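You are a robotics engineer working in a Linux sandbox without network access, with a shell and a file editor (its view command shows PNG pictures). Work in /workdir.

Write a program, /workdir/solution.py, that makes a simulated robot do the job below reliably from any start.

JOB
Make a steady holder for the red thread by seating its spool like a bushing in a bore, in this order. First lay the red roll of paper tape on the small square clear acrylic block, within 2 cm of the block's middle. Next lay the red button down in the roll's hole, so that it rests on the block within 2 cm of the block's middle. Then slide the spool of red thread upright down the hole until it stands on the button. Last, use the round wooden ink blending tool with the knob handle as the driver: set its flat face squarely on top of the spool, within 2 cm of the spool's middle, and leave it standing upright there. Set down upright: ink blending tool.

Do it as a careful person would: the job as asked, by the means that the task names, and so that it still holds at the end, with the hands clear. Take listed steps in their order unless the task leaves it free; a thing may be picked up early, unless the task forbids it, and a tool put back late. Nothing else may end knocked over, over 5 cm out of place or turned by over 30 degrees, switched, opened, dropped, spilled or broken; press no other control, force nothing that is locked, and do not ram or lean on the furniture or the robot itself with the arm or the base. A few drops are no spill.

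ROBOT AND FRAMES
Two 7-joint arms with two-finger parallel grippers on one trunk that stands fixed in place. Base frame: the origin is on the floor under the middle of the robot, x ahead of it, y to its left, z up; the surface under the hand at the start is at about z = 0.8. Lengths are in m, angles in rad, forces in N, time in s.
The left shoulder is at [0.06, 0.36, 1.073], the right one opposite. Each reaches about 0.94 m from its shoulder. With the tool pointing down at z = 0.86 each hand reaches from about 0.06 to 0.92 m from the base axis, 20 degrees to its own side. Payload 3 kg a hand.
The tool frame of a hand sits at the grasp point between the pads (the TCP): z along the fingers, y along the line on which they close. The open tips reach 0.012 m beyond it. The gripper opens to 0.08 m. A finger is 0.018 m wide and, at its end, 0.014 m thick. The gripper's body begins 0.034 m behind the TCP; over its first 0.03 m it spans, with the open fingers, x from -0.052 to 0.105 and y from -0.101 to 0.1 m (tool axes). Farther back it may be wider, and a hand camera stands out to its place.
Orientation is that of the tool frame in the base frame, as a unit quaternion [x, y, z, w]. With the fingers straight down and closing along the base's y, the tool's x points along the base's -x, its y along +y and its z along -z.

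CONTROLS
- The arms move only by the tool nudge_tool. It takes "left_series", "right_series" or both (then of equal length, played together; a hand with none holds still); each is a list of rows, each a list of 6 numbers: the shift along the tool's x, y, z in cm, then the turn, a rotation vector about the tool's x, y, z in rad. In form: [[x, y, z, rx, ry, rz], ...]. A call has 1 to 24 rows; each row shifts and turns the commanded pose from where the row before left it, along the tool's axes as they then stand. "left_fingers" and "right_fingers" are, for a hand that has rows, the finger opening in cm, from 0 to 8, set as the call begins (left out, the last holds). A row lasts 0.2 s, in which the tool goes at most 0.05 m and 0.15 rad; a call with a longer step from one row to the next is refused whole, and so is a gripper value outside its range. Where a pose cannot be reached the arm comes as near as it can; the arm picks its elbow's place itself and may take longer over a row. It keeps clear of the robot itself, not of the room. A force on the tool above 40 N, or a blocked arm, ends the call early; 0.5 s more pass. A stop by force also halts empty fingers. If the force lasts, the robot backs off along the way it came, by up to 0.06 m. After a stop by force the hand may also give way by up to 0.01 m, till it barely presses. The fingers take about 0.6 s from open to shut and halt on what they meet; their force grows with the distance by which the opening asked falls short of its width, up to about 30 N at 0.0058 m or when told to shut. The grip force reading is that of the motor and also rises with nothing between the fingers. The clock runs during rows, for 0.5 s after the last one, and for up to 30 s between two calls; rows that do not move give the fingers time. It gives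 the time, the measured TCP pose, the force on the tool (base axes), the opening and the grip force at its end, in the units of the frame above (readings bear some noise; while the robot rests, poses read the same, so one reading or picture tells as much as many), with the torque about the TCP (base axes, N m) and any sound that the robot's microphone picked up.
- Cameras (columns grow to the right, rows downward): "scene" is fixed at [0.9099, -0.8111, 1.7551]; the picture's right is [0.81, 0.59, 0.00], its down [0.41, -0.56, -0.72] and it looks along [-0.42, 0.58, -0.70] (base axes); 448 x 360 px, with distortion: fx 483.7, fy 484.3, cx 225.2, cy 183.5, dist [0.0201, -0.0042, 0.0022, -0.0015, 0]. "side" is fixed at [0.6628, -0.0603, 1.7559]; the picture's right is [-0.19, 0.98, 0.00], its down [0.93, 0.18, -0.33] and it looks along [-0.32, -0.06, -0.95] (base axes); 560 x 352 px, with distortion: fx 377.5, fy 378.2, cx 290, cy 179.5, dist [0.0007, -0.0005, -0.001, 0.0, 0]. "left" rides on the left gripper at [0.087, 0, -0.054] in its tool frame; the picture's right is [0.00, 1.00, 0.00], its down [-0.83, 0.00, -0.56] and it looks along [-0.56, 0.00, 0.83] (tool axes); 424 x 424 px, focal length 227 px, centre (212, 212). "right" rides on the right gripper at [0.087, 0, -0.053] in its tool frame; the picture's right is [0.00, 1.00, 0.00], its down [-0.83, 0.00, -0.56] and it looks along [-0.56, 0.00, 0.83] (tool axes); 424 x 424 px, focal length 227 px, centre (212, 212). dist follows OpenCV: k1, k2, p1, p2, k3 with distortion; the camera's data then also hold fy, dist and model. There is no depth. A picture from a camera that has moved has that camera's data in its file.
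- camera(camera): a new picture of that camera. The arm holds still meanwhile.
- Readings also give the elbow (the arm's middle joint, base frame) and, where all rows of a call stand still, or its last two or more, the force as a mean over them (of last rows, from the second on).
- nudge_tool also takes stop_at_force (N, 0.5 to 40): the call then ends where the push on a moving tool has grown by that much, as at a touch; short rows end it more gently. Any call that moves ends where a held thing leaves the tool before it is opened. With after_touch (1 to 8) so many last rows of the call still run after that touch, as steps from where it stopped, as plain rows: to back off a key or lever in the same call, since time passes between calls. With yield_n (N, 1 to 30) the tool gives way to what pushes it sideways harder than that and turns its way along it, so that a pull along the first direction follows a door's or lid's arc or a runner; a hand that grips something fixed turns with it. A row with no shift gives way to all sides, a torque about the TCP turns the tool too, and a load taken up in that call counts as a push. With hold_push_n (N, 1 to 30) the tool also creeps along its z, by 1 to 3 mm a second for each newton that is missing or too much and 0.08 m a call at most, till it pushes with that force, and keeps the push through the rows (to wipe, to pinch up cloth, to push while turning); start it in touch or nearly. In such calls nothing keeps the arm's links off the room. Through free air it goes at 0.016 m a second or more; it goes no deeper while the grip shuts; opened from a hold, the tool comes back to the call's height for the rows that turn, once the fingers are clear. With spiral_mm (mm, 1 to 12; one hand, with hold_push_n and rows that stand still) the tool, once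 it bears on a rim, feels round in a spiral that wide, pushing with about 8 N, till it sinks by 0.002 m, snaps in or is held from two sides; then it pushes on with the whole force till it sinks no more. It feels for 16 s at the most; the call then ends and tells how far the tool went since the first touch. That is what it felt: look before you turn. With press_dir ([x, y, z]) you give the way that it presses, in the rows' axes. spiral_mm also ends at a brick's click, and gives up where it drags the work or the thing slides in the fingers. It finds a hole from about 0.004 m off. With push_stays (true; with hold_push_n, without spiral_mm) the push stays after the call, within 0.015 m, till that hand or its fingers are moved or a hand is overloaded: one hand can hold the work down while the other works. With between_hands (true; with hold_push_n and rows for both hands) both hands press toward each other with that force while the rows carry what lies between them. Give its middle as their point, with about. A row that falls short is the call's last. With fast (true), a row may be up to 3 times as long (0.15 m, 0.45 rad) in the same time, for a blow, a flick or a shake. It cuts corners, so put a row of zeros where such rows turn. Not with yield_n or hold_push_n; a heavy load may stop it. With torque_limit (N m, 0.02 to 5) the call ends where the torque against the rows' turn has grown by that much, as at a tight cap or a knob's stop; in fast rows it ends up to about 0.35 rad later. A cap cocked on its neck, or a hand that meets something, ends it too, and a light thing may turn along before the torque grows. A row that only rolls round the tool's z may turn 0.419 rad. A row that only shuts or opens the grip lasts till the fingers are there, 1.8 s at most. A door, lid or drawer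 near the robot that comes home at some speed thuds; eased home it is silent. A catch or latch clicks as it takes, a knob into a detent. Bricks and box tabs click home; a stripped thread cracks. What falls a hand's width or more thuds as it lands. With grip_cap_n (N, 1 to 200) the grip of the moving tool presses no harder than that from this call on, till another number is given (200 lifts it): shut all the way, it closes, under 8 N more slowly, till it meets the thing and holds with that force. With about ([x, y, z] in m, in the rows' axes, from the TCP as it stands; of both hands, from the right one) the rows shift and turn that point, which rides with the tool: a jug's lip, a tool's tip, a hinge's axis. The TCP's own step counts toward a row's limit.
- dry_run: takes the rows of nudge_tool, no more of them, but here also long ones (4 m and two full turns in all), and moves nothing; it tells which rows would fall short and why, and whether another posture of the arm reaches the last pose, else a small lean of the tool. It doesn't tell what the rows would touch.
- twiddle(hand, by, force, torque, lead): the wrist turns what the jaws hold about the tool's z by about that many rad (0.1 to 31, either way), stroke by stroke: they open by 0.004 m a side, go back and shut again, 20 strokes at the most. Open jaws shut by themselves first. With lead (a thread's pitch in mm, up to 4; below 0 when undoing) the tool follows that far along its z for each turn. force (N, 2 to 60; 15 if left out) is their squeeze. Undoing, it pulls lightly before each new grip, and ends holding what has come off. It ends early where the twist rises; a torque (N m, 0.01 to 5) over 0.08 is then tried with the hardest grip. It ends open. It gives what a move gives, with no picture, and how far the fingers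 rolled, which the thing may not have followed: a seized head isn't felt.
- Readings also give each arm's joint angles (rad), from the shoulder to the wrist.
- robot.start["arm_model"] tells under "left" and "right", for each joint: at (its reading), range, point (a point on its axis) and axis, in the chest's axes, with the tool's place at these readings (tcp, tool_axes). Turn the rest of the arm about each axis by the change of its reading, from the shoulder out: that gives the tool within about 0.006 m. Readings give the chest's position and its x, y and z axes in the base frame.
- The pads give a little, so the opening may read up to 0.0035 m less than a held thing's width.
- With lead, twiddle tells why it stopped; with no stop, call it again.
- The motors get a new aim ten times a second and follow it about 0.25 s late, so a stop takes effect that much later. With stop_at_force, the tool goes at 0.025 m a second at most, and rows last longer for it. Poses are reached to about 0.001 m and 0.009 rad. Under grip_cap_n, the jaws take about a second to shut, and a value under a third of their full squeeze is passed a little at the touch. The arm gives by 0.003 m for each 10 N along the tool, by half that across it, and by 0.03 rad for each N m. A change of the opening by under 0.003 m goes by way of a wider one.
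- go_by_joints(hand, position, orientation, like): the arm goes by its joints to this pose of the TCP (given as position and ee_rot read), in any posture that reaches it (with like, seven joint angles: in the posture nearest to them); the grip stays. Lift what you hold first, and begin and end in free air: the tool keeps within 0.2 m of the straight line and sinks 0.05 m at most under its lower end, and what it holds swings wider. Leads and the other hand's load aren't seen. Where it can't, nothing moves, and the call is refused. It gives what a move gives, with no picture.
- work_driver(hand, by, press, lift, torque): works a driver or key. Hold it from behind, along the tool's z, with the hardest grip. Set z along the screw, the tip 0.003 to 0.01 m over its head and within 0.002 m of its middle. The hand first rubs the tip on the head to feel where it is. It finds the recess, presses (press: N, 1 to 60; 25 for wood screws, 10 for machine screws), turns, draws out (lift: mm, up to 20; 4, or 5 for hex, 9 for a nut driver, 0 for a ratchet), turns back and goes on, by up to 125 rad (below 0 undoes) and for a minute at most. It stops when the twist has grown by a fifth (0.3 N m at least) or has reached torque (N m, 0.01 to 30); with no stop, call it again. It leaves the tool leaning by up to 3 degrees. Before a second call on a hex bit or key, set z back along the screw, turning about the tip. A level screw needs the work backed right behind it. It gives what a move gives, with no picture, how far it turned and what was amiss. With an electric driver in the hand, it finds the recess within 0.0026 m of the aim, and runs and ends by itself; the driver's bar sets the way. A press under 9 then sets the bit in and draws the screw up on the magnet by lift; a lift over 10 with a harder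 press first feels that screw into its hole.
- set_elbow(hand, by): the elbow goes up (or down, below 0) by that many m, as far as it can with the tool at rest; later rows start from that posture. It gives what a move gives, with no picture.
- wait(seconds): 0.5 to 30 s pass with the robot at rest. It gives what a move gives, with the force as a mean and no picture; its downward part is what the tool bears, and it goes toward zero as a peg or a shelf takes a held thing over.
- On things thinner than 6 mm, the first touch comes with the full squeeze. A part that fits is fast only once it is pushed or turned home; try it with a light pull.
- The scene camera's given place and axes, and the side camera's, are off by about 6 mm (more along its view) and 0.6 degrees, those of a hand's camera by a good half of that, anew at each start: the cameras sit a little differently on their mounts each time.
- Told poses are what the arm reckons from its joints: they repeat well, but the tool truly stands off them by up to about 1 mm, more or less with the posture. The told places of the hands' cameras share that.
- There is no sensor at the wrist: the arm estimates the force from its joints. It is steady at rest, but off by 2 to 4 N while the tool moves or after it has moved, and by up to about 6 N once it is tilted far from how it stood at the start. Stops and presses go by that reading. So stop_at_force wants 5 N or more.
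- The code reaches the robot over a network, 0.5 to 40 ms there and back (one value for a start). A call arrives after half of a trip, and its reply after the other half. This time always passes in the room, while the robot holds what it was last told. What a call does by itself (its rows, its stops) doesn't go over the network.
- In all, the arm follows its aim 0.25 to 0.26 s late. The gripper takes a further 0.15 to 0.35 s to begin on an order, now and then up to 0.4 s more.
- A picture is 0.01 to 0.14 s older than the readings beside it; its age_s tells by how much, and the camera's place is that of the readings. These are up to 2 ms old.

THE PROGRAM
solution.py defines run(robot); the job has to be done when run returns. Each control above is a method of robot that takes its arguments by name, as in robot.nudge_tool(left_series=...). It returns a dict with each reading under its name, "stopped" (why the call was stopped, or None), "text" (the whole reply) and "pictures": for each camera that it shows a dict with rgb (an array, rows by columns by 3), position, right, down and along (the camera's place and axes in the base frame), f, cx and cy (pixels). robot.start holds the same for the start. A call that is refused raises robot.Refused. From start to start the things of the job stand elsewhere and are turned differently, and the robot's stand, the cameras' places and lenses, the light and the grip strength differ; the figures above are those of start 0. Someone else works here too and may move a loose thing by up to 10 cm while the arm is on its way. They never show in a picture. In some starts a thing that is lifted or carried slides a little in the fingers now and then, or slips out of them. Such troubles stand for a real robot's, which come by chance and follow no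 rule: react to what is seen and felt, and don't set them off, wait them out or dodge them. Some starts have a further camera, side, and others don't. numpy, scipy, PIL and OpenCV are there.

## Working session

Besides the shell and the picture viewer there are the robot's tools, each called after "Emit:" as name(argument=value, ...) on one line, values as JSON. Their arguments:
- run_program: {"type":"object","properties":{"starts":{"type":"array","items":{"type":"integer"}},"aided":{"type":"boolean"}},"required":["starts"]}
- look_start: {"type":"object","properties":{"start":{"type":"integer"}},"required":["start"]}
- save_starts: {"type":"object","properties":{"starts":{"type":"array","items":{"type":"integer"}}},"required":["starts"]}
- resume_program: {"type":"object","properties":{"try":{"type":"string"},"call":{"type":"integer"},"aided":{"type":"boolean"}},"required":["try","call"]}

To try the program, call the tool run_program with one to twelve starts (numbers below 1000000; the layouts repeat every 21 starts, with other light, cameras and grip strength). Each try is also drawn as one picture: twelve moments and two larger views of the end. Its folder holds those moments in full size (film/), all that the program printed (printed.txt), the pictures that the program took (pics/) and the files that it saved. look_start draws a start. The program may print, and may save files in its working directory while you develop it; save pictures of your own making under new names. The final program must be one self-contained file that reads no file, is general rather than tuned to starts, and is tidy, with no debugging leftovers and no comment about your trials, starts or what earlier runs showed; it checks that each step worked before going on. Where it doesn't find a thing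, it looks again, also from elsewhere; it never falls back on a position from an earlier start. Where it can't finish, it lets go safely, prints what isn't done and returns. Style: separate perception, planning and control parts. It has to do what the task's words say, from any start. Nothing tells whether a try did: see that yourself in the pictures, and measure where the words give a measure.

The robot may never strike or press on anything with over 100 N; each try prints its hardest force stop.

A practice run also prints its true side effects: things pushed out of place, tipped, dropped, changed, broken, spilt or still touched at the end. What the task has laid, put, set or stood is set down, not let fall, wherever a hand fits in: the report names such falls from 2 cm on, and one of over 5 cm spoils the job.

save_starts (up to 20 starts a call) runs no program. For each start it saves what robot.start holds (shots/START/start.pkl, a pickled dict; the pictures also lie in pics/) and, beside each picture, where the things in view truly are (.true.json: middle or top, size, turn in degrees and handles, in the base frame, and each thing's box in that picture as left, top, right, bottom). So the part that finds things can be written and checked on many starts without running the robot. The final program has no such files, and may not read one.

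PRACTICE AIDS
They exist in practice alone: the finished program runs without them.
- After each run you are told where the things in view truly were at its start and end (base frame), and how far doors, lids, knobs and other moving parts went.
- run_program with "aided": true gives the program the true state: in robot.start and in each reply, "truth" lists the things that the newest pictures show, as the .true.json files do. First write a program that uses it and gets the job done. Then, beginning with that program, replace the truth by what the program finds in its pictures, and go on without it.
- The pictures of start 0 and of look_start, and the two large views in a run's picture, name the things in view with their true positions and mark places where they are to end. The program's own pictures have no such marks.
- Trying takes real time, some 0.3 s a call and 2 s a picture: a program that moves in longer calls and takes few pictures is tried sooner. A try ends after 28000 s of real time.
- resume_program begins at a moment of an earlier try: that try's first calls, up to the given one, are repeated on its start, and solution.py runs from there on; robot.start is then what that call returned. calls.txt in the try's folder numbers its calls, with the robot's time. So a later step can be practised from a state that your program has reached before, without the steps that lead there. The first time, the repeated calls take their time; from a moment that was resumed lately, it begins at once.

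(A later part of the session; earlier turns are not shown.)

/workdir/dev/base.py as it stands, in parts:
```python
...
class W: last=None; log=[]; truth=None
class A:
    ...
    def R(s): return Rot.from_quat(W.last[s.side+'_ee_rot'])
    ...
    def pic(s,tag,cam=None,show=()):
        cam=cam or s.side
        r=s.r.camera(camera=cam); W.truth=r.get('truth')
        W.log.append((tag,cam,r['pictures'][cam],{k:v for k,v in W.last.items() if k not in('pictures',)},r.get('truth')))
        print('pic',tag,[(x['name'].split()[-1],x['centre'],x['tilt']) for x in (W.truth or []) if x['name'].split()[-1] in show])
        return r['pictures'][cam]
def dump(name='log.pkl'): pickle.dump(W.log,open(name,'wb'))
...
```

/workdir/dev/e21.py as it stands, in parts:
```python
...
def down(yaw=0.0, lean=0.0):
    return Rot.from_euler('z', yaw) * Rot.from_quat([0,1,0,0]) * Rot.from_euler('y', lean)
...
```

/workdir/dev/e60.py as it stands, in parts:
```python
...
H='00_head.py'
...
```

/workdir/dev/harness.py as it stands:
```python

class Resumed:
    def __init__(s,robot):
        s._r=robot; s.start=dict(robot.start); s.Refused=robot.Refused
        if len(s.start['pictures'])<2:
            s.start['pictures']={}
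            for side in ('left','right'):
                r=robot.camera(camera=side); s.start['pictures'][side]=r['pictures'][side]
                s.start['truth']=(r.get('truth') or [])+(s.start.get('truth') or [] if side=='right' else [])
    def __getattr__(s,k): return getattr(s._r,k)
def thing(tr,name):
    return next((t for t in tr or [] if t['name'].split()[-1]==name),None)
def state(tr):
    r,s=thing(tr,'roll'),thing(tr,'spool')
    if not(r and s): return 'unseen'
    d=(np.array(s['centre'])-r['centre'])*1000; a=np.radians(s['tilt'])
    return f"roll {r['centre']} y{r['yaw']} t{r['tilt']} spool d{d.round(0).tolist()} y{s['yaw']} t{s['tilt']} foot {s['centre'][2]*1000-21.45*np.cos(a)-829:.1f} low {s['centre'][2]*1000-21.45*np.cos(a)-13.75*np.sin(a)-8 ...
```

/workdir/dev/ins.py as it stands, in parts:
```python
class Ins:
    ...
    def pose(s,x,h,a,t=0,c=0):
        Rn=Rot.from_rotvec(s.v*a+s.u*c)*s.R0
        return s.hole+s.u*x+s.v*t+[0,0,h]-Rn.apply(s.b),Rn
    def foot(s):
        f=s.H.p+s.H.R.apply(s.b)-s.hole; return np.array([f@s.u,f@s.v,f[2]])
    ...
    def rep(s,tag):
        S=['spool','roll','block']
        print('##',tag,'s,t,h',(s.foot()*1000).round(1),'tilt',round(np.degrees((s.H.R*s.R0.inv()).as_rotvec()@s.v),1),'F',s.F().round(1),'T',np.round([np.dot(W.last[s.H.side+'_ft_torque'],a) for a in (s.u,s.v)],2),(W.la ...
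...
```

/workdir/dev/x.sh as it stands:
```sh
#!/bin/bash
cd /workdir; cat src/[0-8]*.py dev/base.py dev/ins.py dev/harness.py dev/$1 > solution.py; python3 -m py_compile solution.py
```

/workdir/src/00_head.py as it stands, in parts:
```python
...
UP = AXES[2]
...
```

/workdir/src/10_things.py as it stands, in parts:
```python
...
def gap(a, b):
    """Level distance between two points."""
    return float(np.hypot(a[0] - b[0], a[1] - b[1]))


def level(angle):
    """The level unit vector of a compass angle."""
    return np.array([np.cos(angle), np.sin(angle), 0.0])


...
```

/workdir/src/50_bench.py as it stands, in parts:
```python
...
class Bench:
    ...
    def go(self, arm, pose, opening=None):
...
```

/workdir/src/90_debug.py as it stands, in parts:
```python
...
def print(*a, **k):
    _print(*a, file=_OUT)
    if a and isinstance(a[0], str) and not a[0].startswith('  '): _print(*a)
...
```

```bash
cd /workdir; cut -c1-200 runs/058*/printed.txt | sed 's/ tilt [-0-9.]* / /; s/ T \[[^]]*\]//; s/ w 0.0$//' | sed -n '25,30p'; cat src/60_job.py
```

```text
## F35 x-32.7 s,t,h [-33.1  -0.   -1.4] F [ 4.5  0.1 32.6]  roll [0.619, -0.055, 0.822] y157.0 t0 spool d[-8.0, -5.0, 20.0] y1.0 t29 foot -5.8 low -1.4
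## F35 x-34.4 s,t,h [-33.7  -0.2  -1.4] F [ 5.1 -0.9 35. ]  roll [0.619, -0.055, 0.822] y157.0 t0 spool d[-8.0, -5.0, 20.0] y2.0 t28 foot -5.9 low -1.4
## F35 x-36.1 s,t,h [-35.1  -0.   -1.5] F [ 6.4 -1.7 35.3]  roll [0.619, -0.055, 0.822] y157.0 t0 spool d[-7.0, -4.0, 20.0] y2.0 t26 foot -6.3 low -1.3
## F35 x-37.8 s,t,h [-37.   -0.1  -1.5] F [ 6.6  0.3 35. ]  roll [0.619, -0.055, 0.822] y157.0 t0 spool d[-6.0, -4.0, 20.0] y2.0 t25 foot -6.4 low -1.3
## F35 x-39.5 s,t,h [-38.2   0.2  -1.8] F [ 6.8 -1.6 36.8]  roll [0.62, -0.055, 0.822] y157.0 t0 spool d[-7.0, -3.0, 20.0] y2.0 t23 foot -6.7 low -1.1
## F35 x-41.2 s,t,h [-39.7   0.1  -1.8] F [ 7.3 -1.2 34.9]  roll [0.62, -0.055, 0.822] y157.0 t0 spool d[-6.0, -3.0, 20.0] y2.0 t21 foot -7.0 low -1.0


# =====================================================================================
# The job
# =====================================================================================

MOST_TROUBLES = 14
MOST_CORRECTIONS = 12
CENTRED = 0.45 * MM      # how far the spool may be off the middle of the hole by the arm's reckoning
SEEN_CENTRED = 0.9 * MM  # and by a picture
ON_PLACE = 12 * MM       # how far a thing may be off the middle of what it stands on


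@dataclass(frozen=True)
class Step:
    """act brings a thing to its place; check raises Misplaced unless it is there."""
    shape: Shape
    words: str
    act: callable
    check: callable


class Job:
    """The four steps, and what to do when one of them goes wrong."""

    def __init__(self, robot):
        self.bench = Bench(robot)
        self.steps = (Step(ROLL, "lay the tape roll on the block", self.lay_roll, self.check_roll),
                      Step(BUTTON, "lay the red button in the roll's hole", self.lay_button, self.check_button),
                      Step(SPOOL, "slide the spool into the roll's hole", self.seat_spool, self.check_spool),
                      Step(TOOL, "stand the blending tool on the spool", self.stand_tool, self.check_tool))
        self.acted = 0    # how many steps have been carried out
        self.checked = 0  # how many of them have been seen to hold
        self.spool_gap = None  # between the spool's foot and the button

    # ----- shared by the steps -----

    def placed(self, shape):
        """A thing that an earlier step has placed."""
        if shape not in self.bench.things:
            raise Misplaced(shape, "has gone from its place")
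        return self.bench.things[shape]

    def make_room(self, shape):
        """Set aside what belongs above a thing but is already on or beside the block."""
        bench = self.bench
        for later in reversed(SHAPES[SHAPES.index(shape) + 1:]):
            body = bench.things.get(later)
            if body is not None and gap(body.foot, bench.block) < BLOCK_SIDE and bench.confirm(body)[0] is not None:
                bench.set_aside(later)

    def views_of(self, arm, place, point):
        """Views of the point to which a load is to go, taken one by one as they are needed."""
        for pose in aiming_vantages(arm.reach, point, place, arm.load, self.bench.others(arm.load.shape)):
            yield self.bench.look_from(arm, pose)

    def fetch_for(self, shape, support_shape):
        """Bring a thing beside its support and see that again; gives the arm, its pose there and the support."""
        bench = self.bench
        self.make_room(shape)
        arm, place = bench.fetch(shape, self.placed(support_shape).top)
        known, base = self.placed(support_shape), [self.placed(ROLL)] if support_shape is SPOOL else []
        for view in self.views_of(arm, place, known.top):
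            support = fit(view, known, 10, bench.others(support_shape), base)
            if support.score >= support_shape.least_score:
                bench.note(support)
                return arm, place, support
        raise Misplaced(support_shape, "is no longer in its place")

    def inspect(self, shape, foot):
        """Measure a thing that should stand on a point; gives it and the views."""
        body, views = self.bench.confirm(self.bench.things.get(shape, Body(shape, foot)))
        if body is None:
            raise Misplaced(shape, "does not stand where it was set")
        if gap(body.foot, foot) > ON_PLACE or body.slant > 2 * UPRIGHT:
            raise Misplaced(shape, "is off its place")
        return body, views

    # ----- the steps -----

    def lay_roll(self):
        bench = self.bench
        block = bench.find_block()
        self.make_room(ROLL)
        arm, place = bench.fetch(ROLL, block)
        views = self.views_of(arm, place, block)
        if not any(found.score > 0.6 for view in views for found in search_blocks(view, block, 15 * MM)):
            raise Trouble("the block is no longer in its place")
        bench.release(arm, bench.set_down(arm, place, block))

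    def check_roll(self):
        roll = self.inspect(ROLL, self.bench.block)[0]
        if abs(roll.foot[2] - self.bench.block[2]) > 6 * MM:
            raise Misplaced(ROLL, "does not have the block under it")

    def lay_button(self):
        """The fingers do not fit into the hole, so the button is let go with their tips at its rim."""
        arm, place, roll = self.fetch_for(BUTTON, ROLL)
        over_tips = tip_depth(place.lean) + (place.axes @ arm.load.foot)[2]
        self.bench.bring(arm, place, roll.top + UP * (over_tips + 1.5 * MM))
        self.bench.let_go(arm, BUTTON)

    def check_button(self):
        """The button is glossy, so a highlight may hide its colour in any one view."""
        bench = self.bench
        roll = self.placed(ROLL)
        arm = bench.arm_to_see(roll.top, exactly=True)
        pose = overhead_vantage(arm.reach, roll.top, arm.aim.heading, bench.safe_height(arm))
        views = (bench.look_from(arm, pose.moved(aside * pose.axes[:, 1])) for aside in (0.0, 25 * MM, -25 * MM))
        button = Body(BUTTON, roll.foot, score=1.0)
        if not any(button_in_hole(view, fit(view, roll, others=[button])) for view in views):
            bench.lose(button)
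            raise Misplaced(BUTTON, "does not lie flat in the roll's hole")
        bench.note(button)

    def seat_spool(self):
        """Lower the spool as far as it goes without force, and anew while it is off the middle."""
        bench = self.bench
        arm, place, roll = self.fetch_for(SPOOL, ROLL)
        bench.set_down(arm, place, roll.top)
        for _ in range(MOST_CORRECTIONS):
            if arm.carried[0].foot[2] < roll.top[2] - 8 * MM:
                break
            if gap(arm.carried[0].foot, roll.top) < CENTRED:
                seen, spool = fit_landed(arm.look(), roll, bench.others(ROLL))
                if gap(spool.foot, seen.top) < SEEN_CENTRED and spool.slant < 2 * UPRIGHT:
                    break
                arm.take(spool.moved(roll.foot - seen.foot))
                if spool.slant >= 2 * UPRIGHT:
                    place = squared(place, arm.load)
                    bench.set_down(arm, place, roll.top, 4 * MM)
                    continue
            arm.hop(SETTLE_GAIN * at_height(roll.top - arm.carried[0].foot, 0.0))
        if gap(arm.carried[0].foot, roll.top) > SEEN_CENTRED:
            raise Trouble("the spool could not be centred on the roll's hole")
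        bench.release(arm, arm.carried[0])

    def check_spool(self):
        bench = self.bench
        spool, views = self.inspect(SPOOL, self.placed(ROLL).top)
        roll, spool = fit_stack(views, self.placed(ROLL), spool)
        bench.note(roll)
        bench.note(spool)
        if gap(spool.foot, roll.foot) > 1.2 * MM or spool.slant > UPRIGHT:
            raise Misplaced(SPOOL, "does not stand upright in the middle of the roll's hole")
        self.spool_gap = spool.foot[2] - roll.foot[2] - BUTTON.height - 2 * CONTACT_GAP

    def stand_tool(self):
        arm, place, spool = self.fetch_for(TOOL, SPOOL)
        self.bench.release(arm, self.bench.set_down(arm, place, spool.top))

    def check_tool(self):
        top = self.placed(SPOOL).top
        try:
            tool = self.inspect(TOOL, top)[0]
        except Misplaced:
            self.check_spool()  # it may have tipped under the tool
            raise
        if abs(tool.foot[2] - top[2]) > 5 * MM:
            raise Misplaced(TOOL, "does not have the spool under it")

    # ----- running them -----

    def go_on(self):
        while self.checked < len(self.steps):
            step = self.steps[self.checked]
            if self.acted == self.checked:
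                step.act()
                self.acted += 1
            step.check()
            self.checked += 1

    def take_stock(self, trouble):
        """A step whose check has failed is done again; one that is only in doubt is checked again."""
        if isinstance(trouble, OutOfReach):
            self.bench.reaches[trouble.side].setbacks.append(trouble.pose)
        if isinstance(trouble, Slipped):
            self.bench.lose(trouble.body)
        if isinstance(trouble, Misplaced):
            index = SHAPES.index(trouble.shape)
            if index == self.checked:
                self.acted = index
            self.checked = index

    def work(self):
        for _ in range(MOST_TROUBLES):
            try:
                self.bench.put_back()
                if not self.bench.surveys:
                    self.bench.survey(0, (ROLL, SPOOL, TOOL, BUTTON), block=True)
                return self.go_on()
            except Trouble as trouble:
                print("Trouble:", trouble)
                self.take_stock(trouble)

    def withdraw(self):
        """Set down whatever is still held and take both hands clear."""
        for action in (self.bench.put_back, self.bench.park):
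            try:
                action()
            except Trouble as trouble:
                print("Trouble:", trouble)

    def report(self):
        missing = [step.words for step in self.steps[self.checked:]]
        if self.checked > 2 and self.spool_gap > 3 * MM:
            missing.insert(0, f"the spool does not stand on the button: it stopped in the roll's hole "
                              f"about {self.spool_gap / MM:.0f} mm above it and was not forced")
        for words in missing:
            print("Not done:", words)
        if not missing:
            print("The thread holder is built.")


def run(robot):
    job = Job(robot)
    try:
        job.work()
    except Exception as error:  # whatever went wrong, the hands have to let go and clear
        print("Giving up:", repr(error))
    job.withdraw()
    job.report()
```

```bash
cd /workdir; cat src/50_bench.py src/40_control.py
```

```text
# =====================================================================================
# Looking and handling
# =====================================================================================

SURVEY_ROUNDS = 3   # different ways of looking over the table
MOST_SURVEYS = 10
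MOST_PICKS = 12
HEADROOM = 10 * MM  # between the empty hand and the tallest thing


class Bench:
    """The two arms and what is known of the things on the table."""

    def __init__(self, robot):
        self.arms = {side: Arm(robot, side) for side in ("left", "right")}
        self.reaches = {side: arm.reach for side, arm in self.arms.items()}
        self.busy = None    # the side of the arm that is over the table while the other is parked
        self.things = {}    # shape: body, as last seen
        self.traces = {}    # shape: the point near which a thing went missing
        self.homes = {}     # shape: where a thing last stood on the table
        self.leads = {shape: [] for shape in SHAPES}  # further places where a thing may be
        self.touched = set()  # shapes that have been handled and so may have fallen
        self.block = None   # the middle of the block's top face
        self.block_leads = []
        self.surveys = 0

    def others(self, shape):
        return [body for body in self.things.values() if body.shape is not shape]

    def spots_for(self, shape):
        taken = [body.middle for body in self.others(shape)] + ([] if self.block is None else [self.block])
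        return free_spots(self.homes.get(shape), taken)

    # ----- moving -----

    def safe_height(self, arm):
        """The height of the TCP at which the empty hand passes over everything."""
        tallest = max([TABLE_Z + TOOL.height] + [body.top[2] for body in self.things.values()])
        hang = max(tip_depth(0.6), arm.aim.position[2] - hand_points(arm.aim, 0.0)[:, 2].min())
        return tallest + hang + HEADROOM

    def go(self, arm, pose, opening=None):
        if arm.load is None:
            if arm.wound_up:
                arm.travel(easy_pose(arm.side), self.safe_height(arm))
                arm.unwind()
            arm.travel(pose, self.safe_height(arm), opening)
        else:
            arm.move(*carry_route(arm.reach, arm.aim, pose, arm.load, self.others(arm.load.shape)))

    def use(self, side):
        """An arm, with the other one out of its way."""
        if self.busy != side:
            for other in self.arms.values():
                if other.side != side:
                    self.go(other, parking_pose(other.side))
            self.busy = side
        return self.arms[side]

    def park(self):
        for arm in self.arms.values():
            self.go(arm, parking_pose(arm.side))

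    def look_from(self, arm, pose):
        """A view from a pose, or from as near to it as the arm comes."""
        with suppress(OutOfReach):
            self.go(arm, pose, WIDE_OPEN)
        return arm.look()

    def arm_to_see(self, point, exactly=False):
        """The arm that best shows a point from several sides."""
        def merit(side):
            reach = self.reaches[side]
            count = len(survey_vantages(reach, point, reach.bearing(point), 0.0))
            return count > 1 and (self.arms[side].camera.calibrated or not exactly), side == self.busy, count
        return self.use(max(self.arms, key=merit))

    def views_round(self, point):
        """Views of the table round a point, from different sides."""
        arm = self.arm_to_see(point)
        poses = survey_vantages(arm.reach, point, arm.reach.bearing(point), self.safe_height(arm), 0.14)
        return [self.look_from(arm, pose) for pose in poses]

    # ----- finding -----

    def survey(self, round_, shapes, block=False):
        """Look over the whole table with both hands and note where the things seem to be."""
        self.surveys += 1
        if self.surveys > MOST_SURVEYS:
            return
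        views = []
        arms = sorted(self.arms.values(), key=lambda arm: arm.side != self.busy)
        self.busy = None
        for stations in zip(*(survey_stations(arm.side, round_) for arm in arms)):
            for arm, station in zip(arms, stations):
                self.go(arm, station, 0.0)
            views += [arm.look() for arm in arms]
        for shape in shapes:
            self.leads[shape] = self.leads_in(views, shape)[:3]
            self.follow_lead(shape)
        if block:
            self.block_leads = rank_blocks(views)[:4]

    def leads_in(self, views, shape):
        """Likely places of a thing, except where another thing was seen more surely."""
        return [lead for lead in rank(views, shape, shape in self.touched)
                if not any(gap(lead.middle, other.middle) < 15 * MM and other.score > lead.score
                           for other in self.others(shape))]

    def follow_lead(self, shape):
        if self.leads[shape]:
            self.things[shape] = self.leads[shape].pop(0)

    def lose(self, body):
        """Note that a thing is not where it was thought to be."""
        self.things.pop(body.shape, None)
        self.traces[body.shape] = at_height(body.middle, TABLE_Z)

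    def whereabouts(self, shape):
        """The likeliest place of a thing. One that is missing is sought near by, then everywhere."""
        if shape not in self.things and shape in self.traces:
            leads = self.leads_in(self.views_round(self.traces.pop(shape)), shape)
            self.leads[shape][:0] = [lead for lead in leads[:2] if lead.score > shape.least_score - 0.05]
        if shape not in self.things:
            self.follow_lead(shape)
        for round_ in range(SURVEY_ROUNDS):
            if shape not in self.things:
                self.survey(round_, [shape])
        if shape not in self.things:
            raise Trouble(f"the {shape.name} is nowhere to be seen")
        return self.things[shape]

    def find_block(self):
        """Find the block and confirm it from close by."""
        if self.block is not None:
            self.block_leads.insert(0, Block(self.block, 1.0))
        for round_ in range(SURVEY_ROUNDS):
            if not self.block_leads:
                self.survey(round_, [], block=True)
            while self.block_leads:
                lead = self.block_leads.pop(0).middle
                sightings = [block for view in self.views_round(lead) for block in search_blocks(view, lead, 0.12)[:1]]
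                best = max(sightings, key=lambda block: block.score, default=None)
                agreeing = [block.middle for block in sightings if gap(block.middle, best.middle) < 15 * MM]
                if len(agreeing) > 1 and best.score > 0.75:
                    self.block = np.mean(agreeing, axis=0) + UP * (BLOCK_HEIGHT / 2 + 2 * MM)
                    return self.block
        raise Trouble("the small acrylic block is nowhere to be seen")

    def calibrate(self, arm):
        """Find how an arm's camera sits on its mount by viewing one thing from all round."""
        tours = [(body, calibration_tour(arm.reach, body, self.safe_height(arm)))
                 for body in self.things.values() if body.shape is not TOOL and not body.lying]
        body, tour = max(tours, key=lambda option: len(option[1]) - (option[0].shape is BUTTON), default=(None, []))
        if len(tour) < 4:
            raise Trouble(f"the {arm.side} camera has nothing to be calibrated on")
        views, others = [], self.others(body.shape)
        for pose in tour:
            views.append(self.look_from(arm, pose))
            seen = recognise(views[-1], body, others)
            if seen is None:
                return self.lose(body)
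            if gap(seen.foot, body.foot) > 20 * MM:
                return self.note(seen)
        arm.camera.calibrated = all(arm.camera.calibrate([(view, fit(view, body, 14, others)) for view in views])
                                    for _ in range(2))
        if not arm.camera.calibrated:
            self.note(seen)

    def note(self, body):
        self.things[body.shape] = body

    def measure(self, arm, guess, heading=None):
        """A thing's exact place from two sides, and the views; None if it is not near the guess."""
        others = self.others(guess.shape)
        heading = arm.aim.heading if heading is None else heading
        summit = at_height(guess.middle, max(guess.top[2], guess.middle[2]))
        views = []
        for pose in survey_vantages(arm.reach, summit, heading, self.safe_height(arm)):
            views.append(self.look_from(arm, pose))
            for earlier in views[:-1]:
                body = triangulate([earlier, views[-1]], guess, others)
                if body is not None:
                    self.note(body)
                    return body, [earlier, views[-1]]
        return None, views

    def confirm(self, guess):
        """Measure a thing with the arm that sees it best; one that is not near the guess is noted as lost."""
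        body, views = self.measure(self.arm_to_see(guess.foot, exactly=True), guess)
        if body is None:
            self.lose(guess)
        return body, views

    # ----- handling -----

    def plan(self, body, foot, sides, clutter=None):
        """The next transfer by one of the arms on a thing's way to a place, and the body as it is then taken.

        A lying thing is stood up first; one that no single arm can bring there goes by way of a free spot.
        """
        reaches = {side: self.reaches[side] for side in sides}
        others, spots = self.others(body.shape), self.spots_for(body.shape)
        if body.lying:
            return plan_righting(reaches, body, spots, others)
        goals = chain([foot], relay_spots(self.reaches, body.shape, foot, spots, others))
        plans = (plan_transfer(reaches, body, goal, others, self.busy, clutter) for goal in goals)
        return next(filter(None, plans), None), body

    def fetch(self, shape, foot):
        """Pick a thing up to bring its foot to a place; gives the arm and the pose for that place."""
        measured, refuted = [], []  # places where it was seen from close by, and where it was not
        for _ in range(MOST_PICKS):
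            guess = self.whereabouts(shape)
            plan = self.plan(guess, foot, self.arms)[0]
            if plan is None:
                self.things.pop(shape)
                continue
            arm = self.use(plan.side)
            if not arm.camera.calibrated:
                self.calibrate(arm)
                continue
            body, views = self.measure(arm, guess, plan.pick.heading)
            if body is None:
                self.lose(guess)
                if any(gap(guess.middle, point) < 20 * MM for point in refuted):
                    self.traces.pop(shape)
                refuted.append(guess.middle)
                continue
            if body.ground < TABLE_Z + 1.5 * MM:
                body = body.moved(UP * (TABLE_Z - body.ground))
            if not body.lying and body.ground < TABLE_Z + 6 * MM:
                self.homes[shape] = body.foot
            plan, body = self.plan(body, foot, [arm.side], clutter_round(views[0], body))
            again = any(gap(body.foot, point) < 2 * MM for point in measured)
            measured.append(body.foot)
            if plan is not None and self.grasp(arm, body, plan.pick, again):
                if plan.foot is foot:
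                    return arm, plan.place
                self.release(arm, self.set_down(arm, plan.place, plan.foot))
        raise Trouble(f"the {shape.name} could not be picked up")

    def grasp(self, arm, body, pose, again):
        """Close the fingers round a measured thing; False if that fails or if it seems to have gone.

        One that has again been measured in the same place is taken to be there, and the fingers keep closer to it.
        """
        shape = body.shape
        summit = body.ground + (2 * shape.radius if body.lying else shape.height)
        opening = shape.grip_width + FINGER_ROOM * (0.6 if again else 1.0)
        self.go(arm, pose.at_least(summit + tip_depth(pose.lean) + 10 * MM), opening)
        arm.settle(pose.position, within=0.6 * MM)
        if not again:
            still = fit(arm.look(), body, 4, self.others(shape))
            if gap(still.foot, body.foot) > 3 * MM or still.score < 0.6 * shape.least_score:
                return False
        self.touched.add(shape)
        closed = self.reach_down(arm, pose, shape is BUTTON) and arm.set_opening(0.0)
        if closed and abs(arm.opening - shape.grip_width) < 3 * MM:
            closing = arm.axes[:, 1]
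            arm.take(body.moved(closing * ((arm.tcp - body.point(shape.grip_height)) @ closing)))
            self.things.pop(shape)
            return True
        arm.reach.setbacks.append(pose)
        self.let_go(arm, shape)
        return False

    def reach_down(self, arm, pose, to_ground):
        """Bring the open fingers down to a grip pose; False if they land on something before.

        For a flat thing the fingertips feel for the ground and then just clear it.
        """
        height = pose.position[2]
        if not arm.lower(height + 4 * MM, beyond=0.0, step=4 * MM):
            arm.settle(pose.position, within=0.6 * MM)
            if not to_ground:
                arm.lower(height, beyond=0.0, step=1 * MM)
            elif arm.lower(height, beyond=7 * MM, step=0.3 * MM):
                arm.play([arm.aim.moved(0.6 * MM * UP)] * (1 + DWELL_ROWS))
        return -3.5 * MM < arm.tcp[2] - height < 2 * MM

    def let_go(self, arm, shape):
        """Open the fingers and draw the hand straight up."""
        arm.load = None
        arm.set_opening(shape.grip_width + FINGER_ROOM)
        arm.move(arm.aim.at_least(self.safe_height(arm)))

    def bring(self, arm, place, foot):
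        """Move the load's foot exactly to a point, with the hand turned as in place."""
        self.go(arm, replace(place, position=foot - place.axes @ arm.load.foot))
        arm.settle(foot, arm.load.foot)

    def set_down(self, arm, place, foot, start=PASSING_GAP):
        """Lower the load over a point, from start above it, till it touches; gives it as it then stands."""
        self.bring(arm, place, foot + start * UP)
        arm.touch_down(arm.tcp[2] - (arm.carried[0].foot - foot)[2])
        return Body(arm.load.shape, at_height(arm.carried[0].foot, foot[2]), score=1.0)

    def release(self, arm, body):
        self.note(body)
        self.let_go(arm, body.shape)

    def set_aside(self, shape):
        spot = self.spots_for(shape)[0]
        arm, place = self.fetch(shape, spot)
        self.release(arm, self.set_down(arm, place, spot))

    def put_back(self):
        """Set whatever is held down on a free spot."""
        for arm in self.arms.values():
            for body in arm.carried:
                arm.adopt_pose()
                for spot in self.spots_for(body.shape):
                    place = best_grip(arm.reach, Body(body.shape, spot), arm.aim.lean, self.others(body.shape),
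                                      near=arm.aim.heading)[1]
                    if place is not None:
                        self.release(arm, self.set_down(arm, place, spot))
                        break


# =====================================================================================
# Control
# =====================================================================================

FAST_STEP = 45 * MM   # per row of 0.2 s
CARRY_STEP = 16 * MM
TOUCH_FORCE = 6.0
WIDE_OPEN = 80 * MM
MOST_ROWS = 24
MOST_ROLL = 1.8    # of the third joint
DWELL_ROWS = 3     # for the arm to come to rest
SETTLE_GAIN = 0.7  # each stop scatters a little, so an error is not taken out in full


def row(start, end):
    """The step from one pose to the next as the robot takes it: in the tool's axes, in cm and rad."""
    turn = Rotation.from_matrix(start.axes.T @ end.axes).as_rotvec()
    return [*map(float, 100 * (end.position - start.position) @ start.axes), *map(float, turn)]


class Arm:
    """One arm with its gripper and camera. It keeps track of the pose that it was last told."""

    def __init__(self, robot, side):
        self.robot, self.side = robot, side
        self.readings = start = robot.start
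        model = start["arm_model"][side]
        shoulder = np.array(start["chest position"]) + np.array(model["point"][1]) @ np.array(start["chest axes"])
        self.reach = Reach(shoulder, float(np.sign(np.dot(model["axis"][6], model["tool_axes"][2]))))
        self.aim = Pose(self.tcp, 0.0)
        self.adopt_pose()
        self.camera = Camera(start["pictures"][side], self.tcp, self.axes)
        self.load = None  # the held body, in the tool frame

    @property
    def tcp(self):
        return np.array(self.readings[self.side + "_position"])

    @property
    def axes(self):
        return Rotation.from_quat(self.readings[self.side + "_ee_rot"]).as_matrix()

    @property
    def opening(self):
        return self.readings[self.side + "_width"]

    @property
    def wound_up(self):
        """Whether the upper arm has rolled so far that the arm can no longer follow everywhere."""
        return abs(self.readings[self.side + "_joint angles"][2]) > MOST_ROLL

    @property
    def carried(self):
        """The held body in the base frame, as a list of one or none."""
        if self.load is None:
            return []
        return [replace(self.load, foot=self.tcp + self.axes @ self.load.foot, axis=self.axes @ self.load.axis)]

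    def take(self, body):
        self.load = replace(body, foot=(body.foot - self.tcp) @ self.axes, axis=body.axis @ self.axes)

    def adopt_pose(self):
        """Take the measured pose as the aim, as the robot does when it is stopped."""
        self.aim = replace(self.aim, position=self.tcp).facing(self.axes)

    def play(self, poses, opening=None, **options):
        """Go through the poses, one a row; gives the reason if the robot stopped early."""
        for first in range(0, len(poses), MOST_ROWS):
            part = poses[first:first + MOST_ROWS]
            orders = {self.side + "_series": [row(*pair) for pair in zip([self.aim, *part], part)]}
            if opening is not None:
                orders[self.side + "_fingers"] = float(np.clip(100 * opening, 0, 8))
            try:
                self.readings = self.robot.nudge_tool(**orders, **options)
            except self.robot.Refused as refusal:
                raise Trouble(f"the robot refused a move ({refusal})") from refusal
            self.aim = part[-1]
            if self.readings["stopped"]:
                self.adopt_pose()
                return self.readings["stopped"]
        return None

    def move(self, *waypoints, opening=None):
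        """Go through poses in free air."""
        goal = waypoints[-1]
        for _ in range(3):
            step = FAST_STEP if self.load is None else CARRY_STEP
            legs = zip([self.aim, *waypoints], waypoints)
            poses = [pose for start, end in legs for pose in self.reach.path(start, end, step)]
            stopped = self.play(poses + [goal] * DWELL_ROWS, opening)
            turn = Rotation.from_matrix(goal.axes.T @ self.axes).magnitude()
            if not stopped and np.linalg.norm(self.tcp - goal.position) < 4 * MM and turn < 0.025:
                return self.check_load()
            self.adopt_pose()
            self.check_load()
            if stopped:
                raise Trouble(f"the {self.side} arm was stopped ({stopped})")
            waypoints = [goal]
        raise OutOfReach(self.side, goal)

    def travel(self, goal, height, opening=None):
        """Go to a pose by way of a safe height of the TCP."""
        if self.aim.position[2] < height - 2 * MM:
            self.move(self.aim.at_least(height))
        self.move(goal.at_least(height), opening=opening)
        if goal.position[2] < height:
            self.move(goal)

    def unwind(self):
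        """Take up the posture nearest to that of the start, with the hand coming back to where it is."""
        with suppress(self.robot.Refused):
            self.readings = self.robot.go_by_joints(hand=self.side, position=self.tcp.tolist(),
                                                    orientation=list(self.readings[self.side + "_ee_rot"]),
                                                    like=list(self.robot.start[self.side + "_joint angles"]))
            self.adopt_pose()

    def settle(self, position, local=np.zeros(3), within=0.4 * MM):
        """Take out the last level error of a point that is fixed in the tool frame."""
        for _ in range(4):
            error = at_height(position - self.tcp - self.axes @ local, 0.0)
            if np.linalg.norm(error) < within:
                break
            self.play([self.aim.moved(SETTLE_GAIN * error)] * (1 + DWELL_ROWS))

    def lower(self, height, beyond, step):
        """Go straight down to a height of the TCP and at most beyond it; True if a touch stopped the hand.

        The force reading is rough, so a touch that comes early counts only if it comes twice.
        """
        while True:
            start, before = self.aim, self.tcp[2]
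            goal = start.moved((height - beyond - before) * UP)
            stopped = self.play(self.reach.path(start, goal, step), stop_at_force=TOUCH_FORCE)
            if stopped and "on the row's line" in stopped:
                self.aim = replace(start, position=at_height(start.position, self.tcp[2]))
            self.check_load()
            if not stopped or self.tcp[2] < height + 1.5 * MM or self.tcp[2] > before - 1 * MM:
                return bool(stopped)

    def touch_down(self, height):
        """Lower the load till it stands, which it should with the TCP at about a height."""
        if not self.lower(height, beyond=20 * MM, step=1.2 * MM):
            raise Trouble(f"nothing was under the {self.load.shape.name}")

    def hop(self, shift):
        """Lift the load off what it stands on and set it down again a little aside."""
        height, lifted = self.tcp[2], self.aim.moved(2.5 * MM * UP)
        self.play([lifted] * 2 + [lifted.moved(shift)] * DWELL_ROWS)
        self.touch_down(height)

    def set_opening(self, opening):
        """Move the fingers; False if a force on the hand stopped them."""
        return not self.play([self.aim], opening)

    def check_load(self):
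        if self.load is not None and self.opening < self.load.shape.grip_width - 12 * MM:
            body, self.load = self.carried[0], None
            raise Slipped(body)

    def look(self):
        picture = self.robot.camera(camera=self.side)["pictures"][self.side]
        return View(np.asarray(picture["rgb"]), self.camera, self.tcp, self.axes, self.opening, self.carried)
```

```bash
cd /workdir; cat > dev/e79.py <<'EOF'
def run(robot):
    d=np.radians(209-360); u=level(d)
    W.last=robot.start; H=A(robot,'left'); H.cR=down(d); b=np.array([0,0,0.0126])
    I=Ins(H,b,H.p+H.R.apply(b),sign=-1); I.R0=down(d); I.u=u; I.v=np.cross(UP,u); I.bias=I.foot(); H.cp=I.pose(I.bias[0],I.bias[2],0,I.bias[1])[0]; I.rep('start')
    for i in range(1,20):
        F,x=33,-1.2*i
        f=I.foot(); I.bias[0]+=0.15*(getattr(I,'x',0)/1000-f[0])+ (x-getattr(I,'x',0))/1000; I.x=x
        I.bias[1]+=0.4*(0-f[1]); I.bias[2]-=np.clip((F-I.F()[2])/3500,-0.002,0.002)
        H.go(*I.pose(I.bias[0],I.bias[2],0,I.bias[1]),step=0.001,say=False,hold=2); I.rep(f'x{x:.1f}')
        if W.last['stopped']: break
        r=thing(W.last['truth'],'roll'); s=thing(W.last['truth'],'spool')
        if r and gap(r['centre'],[0.614,-0.057])>0.017: break
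        if s and s['tilt']<=1: break
    if not W.last['stopped']:
        for i in range(3):
            H.go(H.cp+np.array([-0.001*u[0]*-1+0.0017*I.v[0],0.001*u[1]+0.0017*I.v[1],0.007]),step=0.003,say=False,hold=1); I.rep('ease')
    H.go(H.cp+[0,0,0.035],say=False,step=0.005); H.pic('up'); print(state(W.truth))
    dump()
EOF
dev/x.sh e79.py
```

```text
(no output)
```

Emit:
resume_program(try="053_start131", call=283, aided=true)

```text
start 131: the program ran to its end; ended at 552 s after 24 calls; force stops 0; side effects: none; picture: runs/059_start131/film.png
truly, at the start (base frame, m): red paper tape roll middle [0.449, -0.205, 0.807], turned 91.0 degrees; small acrylic block middle [0.612, -0.058, 0.809], turned -75.0 degrees; button middle [0.493, -0.133, 0.802], turned 178.0 degrees; thread spool middle [0.467, 0.376, 0.821], turned -129.0 degrees; ink blending tool middle [0.441, -0.08, 0.832], turned 130.0 degrees; large acrylic block middle [0.555, 0.225, 0.806], turned -82.0 degrees; white background card middle [0.57, 0.35, 0.8], turned -94.0 degrees; button middle [0.455, -0.25, 0.802], turned -90.0 degrees; cream note card middle [0.655, 0.225, 0.8], turned -87.0 degrees; medium silver snowflake middle [0.627, -0.048, 0.804], turned -88.0 degrees; white card panel middle [0.668, -0.055, 0.804], turned -129.0 degrees; large silver snowflake middle [0.684, -0.084, 0.804], turned -33.0 degrees; grid paper pad middle [0.674, -0.061, 0.802], turned -90.0 degrees; noel stamp middle [0.735, 0.32, 0.813], turned -100.0 degrees; small silver snowflake middle [0.669, -0.017, 0.804], turned -67.0 degrees; blue ink pad lid middle [0.755, 0.225, 0.812], turned -95.0 degrees
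truly, at the end (base frame, m): red paper tape roll middle [0.62, -0.05, 0.823], turned 157.0 degrees; small acrylic block middle [0.615, -0.056, 0.809], turned -75.0 degrees; thread spool middle [0.62, -0.05, 0.839], turned 4.0 degrees; ink blending tool middle [0.446, -0.087, 0.832], turned -45.0 degrees; medium silver snowflake middle [0.63, -0.046, 0.804], turned -88.0 degrees; white card panel middle [0.671, -0.053, 0.804], turned -129.0 degrees; small silver snowflake middle [0.672, -0.016, 0.804], turned -67.0 degrees; grid paper pad middle [0.676, -0.06, 0.802], turned -90.0 degrees; large silver snowflake middle [0.687, -0.082, 0.804], turned -33.0 degrees; practice card middle [0.808, -0.192, 0.816], turned -100.0 degrees; scratched cutting plate middle [0.802, -0.206, 0.814], turned -96.0 degrees; aqua snowflake middle [0.783, -0.227, 0.817], turned -77.0 degrees; frosted base plate middle [0.803, -0.211, 0.807], turned -97.0 degrees; yellow plastic shim middle [0.81, -0.208, 0.812], turned -93.0 degrees; cream note card middle [0.655, 0.225, 0.8], turned -87.0 degrees; button middle [0.455, -0.25, 0.802], turned -90.0 degrees
-0.17]  roll [0.621, -0.055, 0.824] y156.0 t7 spool d[-3.0, 0.0, 18.0] y4.0 t8 foot -8.2 low 0.8 w 0.0
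## x-12.0 s,t,h [-12.1  -0.2  -1.5] tilt 0.2 F [ 6.6  1.  31. ] T [ 0.23 -0.2 ]  roll [0.621, -0.055, 0.824] y156.0 t7 spool d[-3.0, 0.0, 18.0] y4.0 t8 foot -8.2 low 0.8 w 0.0
## x-13.2 s,t,h [-14.1   0.3  -1.8] tilt 0.1 F [ 5.3  2.1 31.8] T [ 0.25 -0.32]  roll [0.621, -0.055, 0.824] y156.0 t8 spool d[-2.0, 1.0, 18.0] y4.0 t6 foot -8.3 low 1.2 w 0.0
## x-14.4 s,t,h [-15.5   0.2  -2. ] tilt 0.1 F [ 5.2  2.2 31.5] T [ 0.32 -0.31]  roll [0.621, -0.054, 0.824] y156.0 t9 spool d[-1.0, 0.0, 18.0] y4.0 t5 foot -8.4 low 1.4 w 0.0
## x-15.6 s,t,h [-16.4   0.1  -2.3] tilt -0.0 F [ 6.9  1.3 31.8] T [ 0.35 -0.21]  roll [0.621, -0.054, 0.824] y156.0 t9 spool d[-1.0, 0.0, 18.0] y4.0 t4 foot -8.4 low 1.6 w 0.0
## x-16.8 s,t,h [-17.2  -0.   -3.1] tilt -0.0 F [ 6.   1.6 31.6] T [ 0.43 -0.47]  roll [0.622, -0.054, 0.824] y156.0 t8 spool d[-2.0, 1.0, 17.0] y4.0 t4 foot -9.4 low 0.6 w 0.0
## x-18.0 s,t,h [-18.7   0.5  -3.8] tilt -0.1 F [ 6.5  2.3 29.6] T [ 0.41 -0.44]  roll [0.622, -0.054, 0.824] y156.0 t8 spool d[-1.0, 1.0, 17.0] y4.0 t3 foot -9.4 low 0.9 w 0.0
## x-19.2 s,t,h [-19.2   0.8  -4.5] tilt -0.2 F [ 6.6  4.7 29.7] T [ 0.26 -0.53]  roll [0.622, -0.054, 0.824] y156.0 t6 spool d[-1.0, 1.0, 16.0] y3.0 t3 foot -10.4 low -0.1 w 0.0
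## x-20.4 s,t,h [-19.7   0.8  -5.2] tilt -0.2 F [ 6.9  3.8 30.7] T [ 0.24 -0.58]  roll [0.621, -0.053, 0.823] y156.0 t5 spool d[1.0, 0.0, 17.0] y3.0 t3 foot -10.4 low -0.1 w 0.0
## x-21.6 s,t,h [-22.5   0.6  -5.1] tilt -0.3 F [ 5.3  6.  31.3] T [ 0.25 -0.48]  roll [0.622, -0.053, 0.823] y156.0 t6 spool d[1.0, 1.0, 17.0] y3.0 t5 foot -10.4 low -0.6 w 0.0
## x-22.8 s,t,h [-24.1   0.3  -5.3] tilt -0.1 F [ 3.1  5.2 32.9] T [ 0.15 -0.49]  roll [0.622, -0.053, 0.824] y156.0 t7 spool d[2.0, 2.0, 16.0] y3.0 t7 foot -10.3 low -1.0 w 0.0
## ease s,t,h [-24.6   0.2  -5.3] tilt -0.1 F [ 1.1  5.1 20.7] T [ 0.18 -0.38]  roll [0.622, -0.053, 0.824] y156.0 t7 spool d[2.0, 2.0, 16.0] y3.0 t8 foot -10.2 low -1.2 w 0.0
## ease s,t,h [-23.5  -1.3  -5. ] tilt -0.1 F [-0.   2.9 11.5] T [-0.06 -0.31]  roll [0.621, -0.051, 0.824] y157.0 t5 spool d[2.0, 2.0, 16.0] y4.0 t6 foot -10.3 low -0.8 w 0.0
## ease s,t,h [-21.7  -1.3  -5.3] tilt -0.1 F [-0.9  0.3  2.7] T [-0.14 -0.35]  roll [0.621, -0.05, 0.823] y157.0 t3 spool d[1.0, 0.0, 17.0] y4.0 t3 foot -10.4 low -0.1 w 0.0
pic up []
roll [0.62, -0.05, 0.823] y157.0 t1 spool d[0.0, 0.0, 16.0] y4.0 t0 foot -11.5 low -0.5
```

```bash
cd /workdir; cut -c1-200 runs/059*/printed.txt | sed 's/ tilt [-0-9.]* / /; s/ T \[[^]]*\]//; s/ w 0.0$//' | head -12; cat src/30_planning.py | head -200
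```

```text
## start s,t,h [0. 0. 0.] F [ 9.7 -2.4 34.8]  roll [0.617, -0.056, 0.822] y156.0 t1 spool d[-6.0, -2.0, 20.0] y3.0 t19 foot -7.3 low -0.8
## x-1.2 s,t,h [-1.  -0.3 -0.1] F [10.6 -2.7 32.9]  roll [0.617, -0.056, 0.822] y156.0 t1 spool d[-5.0, -2.0, 20.0] y3.0 t18 foot -7.4 low -0.6
## x-2.4 s,t,h [-2.8  0.4 -0.2] F [ 9.2 -2.4 32.6]  roll [0.618, -0.055, 0.822] y156.0 t1 spool d[-5.0, -2.0, 20.0] y3.0 t17 foot -7.5 low -0.5
## x-3.6 s,t,h [-3.6  0.5 -0.6] F [10.4 -2.9 32.7]  roll [0.618, -0.055, 0.822] y156.0 t2 spool d[-4.0, -2.0, 20.0] y3.0 t16 foot -7.6 low -0.4
## x-4.8 s,t,h [-4.5  0.5 -0.7] F [ 9.  -2.5 33.6]  roll [0.619, -0.055, 0.822] y156.0 t2 spool d[-5.0, -2.0, 20.0] y3.0 t15 foot -7.7 low -0.3
## x-6.0 s,t,h [-5.4  0.6 -1. ] F [10.5 -1.7 33.2]  roll [0.619, -0.055, 0.822] y156.0 t3 spool d[-4.0, -2.0, 20.0] y3.0 t14 foot -7.8 low -0.1
## x-7.2 s,t,h [-7.   0.3 -0.6] F [ 8.2 -1.2 31.5]  roll [0.619, -0.055, 0.823] y156.0 t3 spool d[-4.0, -1.0, 19.0] y3.0 t13 foot -7.9 low 0.0
## x-8.4 s,t,h [-8.  -0.2 -1.3] F [ 8.7 -0.5 32.8]  roll [0.619, -0.055, 0.823] y156.0 t4 spool d[-3.0, -1.0, 19.0] y3.0 t12 foot -8.0 low 0.2
## x-9.6 s,t,h [-9.3 -0.  -1.3] F [ 7.9 -0.2 32.2]  roll [0.62, -0.055, 0.823] y156.0 t5 spool d[-3.0, 0.0, 19.0] y4.0 t10 foot -8.1 low 0.5
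## x-10.8 s,t,h [-11.9   0.   -1.1] F [ 7.1  1.3 32.1]  roll [0.621, -0.055, 0.824] y156.0 t7 spool d[-3.0, 0.0, 18.0] y4.0 t8 foot -8.2 low 0.8
## x-12.0 s,t,h [-12.1  -0.2  -1.5] F [ 6.6  1.  31. ]  roll [0.621, -0.055, 0.824] y156.0 t7 spool d[-3.0, 0.0, 18.0] y4.0 t8 foot -8.2 low 0.8
## x-13.2 s,t,h [-14.1   0.3  -1.8] F [ 5.3  2.1 31.8]  roll [0.621, -0.055, 0.824] y156.0 t8 spool d[-2.0, 1.0, 18.0] y4.0 t6 foot -8.3 low 1.2


# =====================================================================================
# Planning
# =====================================================================================

FINGERS_DOWN = Rotation.from_quat([0, 1, 0, 0])
WRIST_BEHIND_TCP = 0.207
WRIST_OFFSET = 0.088
WRIST_REACH = (0.235, 0.708)  # nearest and farthest from the shoulder, with a margin
TURN_RANGE = (-1.8, 3.35)     # that the last joint allows, counted from the arm's own direction
TURN_STEP = 0.13              # per row
FINGERTIP = 12.6 * MM         # beyond the TCP
FINGER_WIDTH = 18 * MM
FINGER_ROOM = 16 * MM         # opening beyond a thing's width when taking it or letting it go
LEANS = (0.0, 0.25, 0.42, 0.6)
LOOK_DISTANCE = 85 * MM       # from the TCP to the top of what is looked at
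CAMERA_PLACE = np.array([87, 0, -54]) * MM  # in the tool frame
UNDER_CAMERA = 82 * MM        # along the tool's x
CARRY_GAP = 30 * MM           # over the table and its low clutter; a load is kept low in case it slips
PASSING_GAP = 18 * MM         # from the things of the job; more than a load can slide in the fingers


@dataclass(frozen=True)
class Pose:
    """A pose of the TCP.

    The camera looks along the compass angle heading, lean raises its side of the hand, and bank
    tips the hand sideways.
    """
    position: np.ndarray
    heading: float
    lean: float = 0.0
    bank: float = 0.0

    @property
    def axes(self):
        return (FINGERS_DOWN * Rotation.from_euler("ZYX", [-self.heading, self.lean, self.bank])).as_matrix()

    def facing(self, axes):
        """With other tool axes; the heading changes by less than half a turn."""
        back, lean, bank = (FINGERS_DOWN.inv() * Rotation.from_matrix(axes)).as_euler("ZYX")
        turn = (np.pi - back - self.heading) % (2 * np.pi) - np.pi
        return Pose(self.position, self.heading + turn, lean, bank)

    def turned(self, turn):
        return self.facing(Rotation.from_rotvec(turn).as_matrix() @ self.axes)

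    def moved(self, shift):
        return replace(self, position=self.position + shift)

    def at_least(self, z):
        return replace(self, position=at_height(self.position, max(z, self.position[2])))


@dataclass(frozen=True)
class Reach:
    """Where an arm can go. spin is the way, +1 or -1, in which its last joint turns farther."""
    shoulder: np.ndarray
    spin: float
    setbacks: list = field(default_factory=list)  # poses in which the arm has failed

    def bearing(self, point):
        return float(np.arctan2(point[1] - self.shoulder[1], point[0] - self.shoulder[0]))

    def heading(self, point, turn):
        return self.bearing(point) + self.spin * turn

    def headings(self, point):
        return self.heading(point, np.radians(np.arange(-90, 181, 15)))

    def stretch(self, pose):
        """The distance from the shoulder to the wrist."""
        along = pose.axes[:, 2]
        flange = pose.position - WRIST_BEHIND_TCP * along - self.shoulder
        outward = flange - (flange @ along) * along
        return float(np.linalg.norm(flange - WRIST_OFFSET * outward / np.linalg.norm(outward)))

    def margin(self, pose):
        """How far a pose lies within reach; below zero it does not."""
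        if not TURN_RANGE[0] <= self.spin * (pose.heading - self.bearing(pose.position)) <= TURN_RANGE[1]:
            return -1.0
        return min(self.stretch(pose) - WRIST_REACH[0], WRIST_REACH[1] - self.stretch(pose))

    def doubt(self, pose):
        """The cost of trying again where the arm has failed, higher for the same heading."""
        return sum(4 if abs(pose.heading - failed.heading) < 0.2 else 1 for failed in self.setbacks
                   if gap(pose.position, failed.position) < 30 * MM)

    def path(self, start, goal, step):
        """Poses from start to goal that swing round the shoulder and keep within the arm's length."""
        first, last = (np.array([gap(pose.position, self.shoulder), self.bearing(pose.position), pose.position[2],
                                 pose.heading, pose.lean, pose.bank]) for pose in (start, goal))
        longest = max(WRIST_REACH[1], self.stretch(start), self.stretch(goal))

        def between(radius, bearing, z, *angles):
            pose = Pose(at_height(self.shoulder + radius * level(bearing), z), *angles)
            return pose.moved(-level(bearing) * max(0.0, self.stretch(pose) - longest))

        count = int(max(1, np.ceil(np.linalg.norm(goal.position - start.position) / step),
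                        np.ceil(np.linalg.norm((last - first)[3:]) / TURN_STEP)))
        while True:
            poses = [between(*values) for values in np.linspace(first, last, count + 1)]
            if np.linalg.norm(np.diff([pose.position for pose in poses], axis=0), axis=1).max() < 1.05 * step:
                return poses[1:]
            count += 1


def vantage(point, heading, lean=0.0, ahead=0.0, distance=LOOK_DISTANCE):
    """The pose from which a point lies at (ahead, 0, distance) in the tool frame."""
    pose = Pose(point, heading, lean)
    return pose.moved(-pose.axes @ np.array([ahead, 0.0, distance]))


def vantages(reach, point, heading, lean, ahead, distance, lowest):
    """The reachable vantages on a point, from the given heading and all others."""
    poses = (vantage(point, option, lean, ahead, distance).at_least(lowest)
             for option in [heading, *reach.headings(point)])
    return [pose for pose in poses if reach.margin(pose) > 0]


def survey_vantages(reach, point, heading, lowest, distance=LOOK_DISTANCE):
    """Up to three reachable poses that show a point aslant and from well apart, the handiest first."""
    options = []
    for lean, ahead in product((0.0, -0.3, 0.4), (0.0, -50 * MM, -90 * MM, UNDER_CAMERA)):
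        for pose in vantages(reach, point, heading, lean, ahead, distance + max(0.0, -ahead) / 2, lowest):
            ray = pose.position + pose.axes @ CAMERA_PLACE - point
            ray /= np.linalg.norm(ray)
            too_steep = max(0.0, 0.4 - np.arccos(ray[2]))
            cost = 0.3 * abs(pose.heading - heading) + 3 * abs(lean) + 15 * abs(ahead) + 10 * too_steep
            options.append((cost, pose, ray))
    poses = []
    while options and len(poses) < 3:
        _, pose, taken = min(options, key=lambda option: option[0])
        poses.append(pose)
        apart = [np.arccos(min(1.0, ray @ taken)) for _, _, ray in options]
        options = [(cost + 8 * max(0.0, 0.72 - angle), pose, ray)
                   for (cost, pose, ray), angle in zip(options, apart) if angle > 0.45]
    return poses


def overhead_vantage(reach, point, heading, lowest):
    """A reachable pose with the camera straight over a point."""
    for lean in LEANS:
        poses = vantages(reach, point, heading, lean, CAMERA_PLACE[0] - 0.14 * np.tan(lean), LOOK_DISTANCE, lowest)
        if poses:
            return min(poses, key=lambda pose: abs(pose.heading - heading))
    raise Trouble(f"no camera can be brought over {point.round(3)}")


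def aiming_vantages(reach, point, place, load, obstacles):
    """Poses beside a point from which it shows past a load: a low one, then higher ones."""
    poses = []
    for higher in (0.0, 35 * MM, 70 * MM):
        options = [lowest_pass(replace(place, position=point + aside * level(place.heading)), load, obstacles)
                   .moved(higher * UP) for aside in (60 * MM, 45 * MM, 25 * MM, 0.0)]
        poses += [pose for pose in options if reach.margin(pose) > 0][:1]
    return poses


def calibration_tour(reach, body, lowest):
    """Reachable poses that show a thing from many sides and in many parts of the picture."""
    tour = [vantage(body.top, reach.heading(body.foot, turn), 0.0, ahead, LOOK_DISTANCE + higher).at_least(lowest)
            for turn, ahead, higher in ((3.0, -0.05, 0), (2.2, 0.07, 0), (1.5, 0, 0.05), (0.6, 0.07, 0),
                                        (-0.4, -0.06, 0), (-1.5, 0, 0))]
    return [pose for pose in tour if reach.margin(pose) > 0]


def tip_depth(lean):
    """How far the fingertips' lowest edge is under the TCP."""
    return FINGERTIP * np.cos(lean) + FINGER_WIDTH / 2 * abs(np.sin(lean))


def grip_pose(body, heading, lean):
    """The pose in which a standing thing is gripped; the fingertips end as low at any lean."""
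    return Pose(body.point(body.shape.grip_height + tip_depth(lean) - FINGERTIP), heading, lean).turned(body.tilt)


def squared(pose, load):
    """The pose turned so that a load, given in the tool frame, stands upright."""
    return pose.turned(-replace(load, axis=pose.axes @ load.axis).tilt)


def hand_points(pose, opening, load=None):
    """Points on the fingers, under the palm and round the foot of a load (given in the tool frame)."""
    points = [(x, side * (opening / 2 + out), z) for side in (-1, 1) for x in (-9 * MM, 0, 9 * MM)
              for z, widest in ((FINGERTIP, 14 * MM), (0, 17 * MM), (-17 * MM, 28 * MM))
              for out in np.linspace(0, widest, 4)]
    points += product(np.linspace(-0.052, 0.105, 17), np.linspace(-0.1, 0.1, 21), [-34 * MM])
    if load is not None:
        points += list(load.ring(load.shape.radius, 0.0))
    return pose.position + np.array(points) @ pose.axes.T


def clearance(points, obstacles):
    """The least distance from points, come down from above, to the given bodies."""
    least = 1.0
    for body in obstacles:
        spread = np.hypot(*body.axis[:2])
        for radius, height, _ in body.shape.outline:
```

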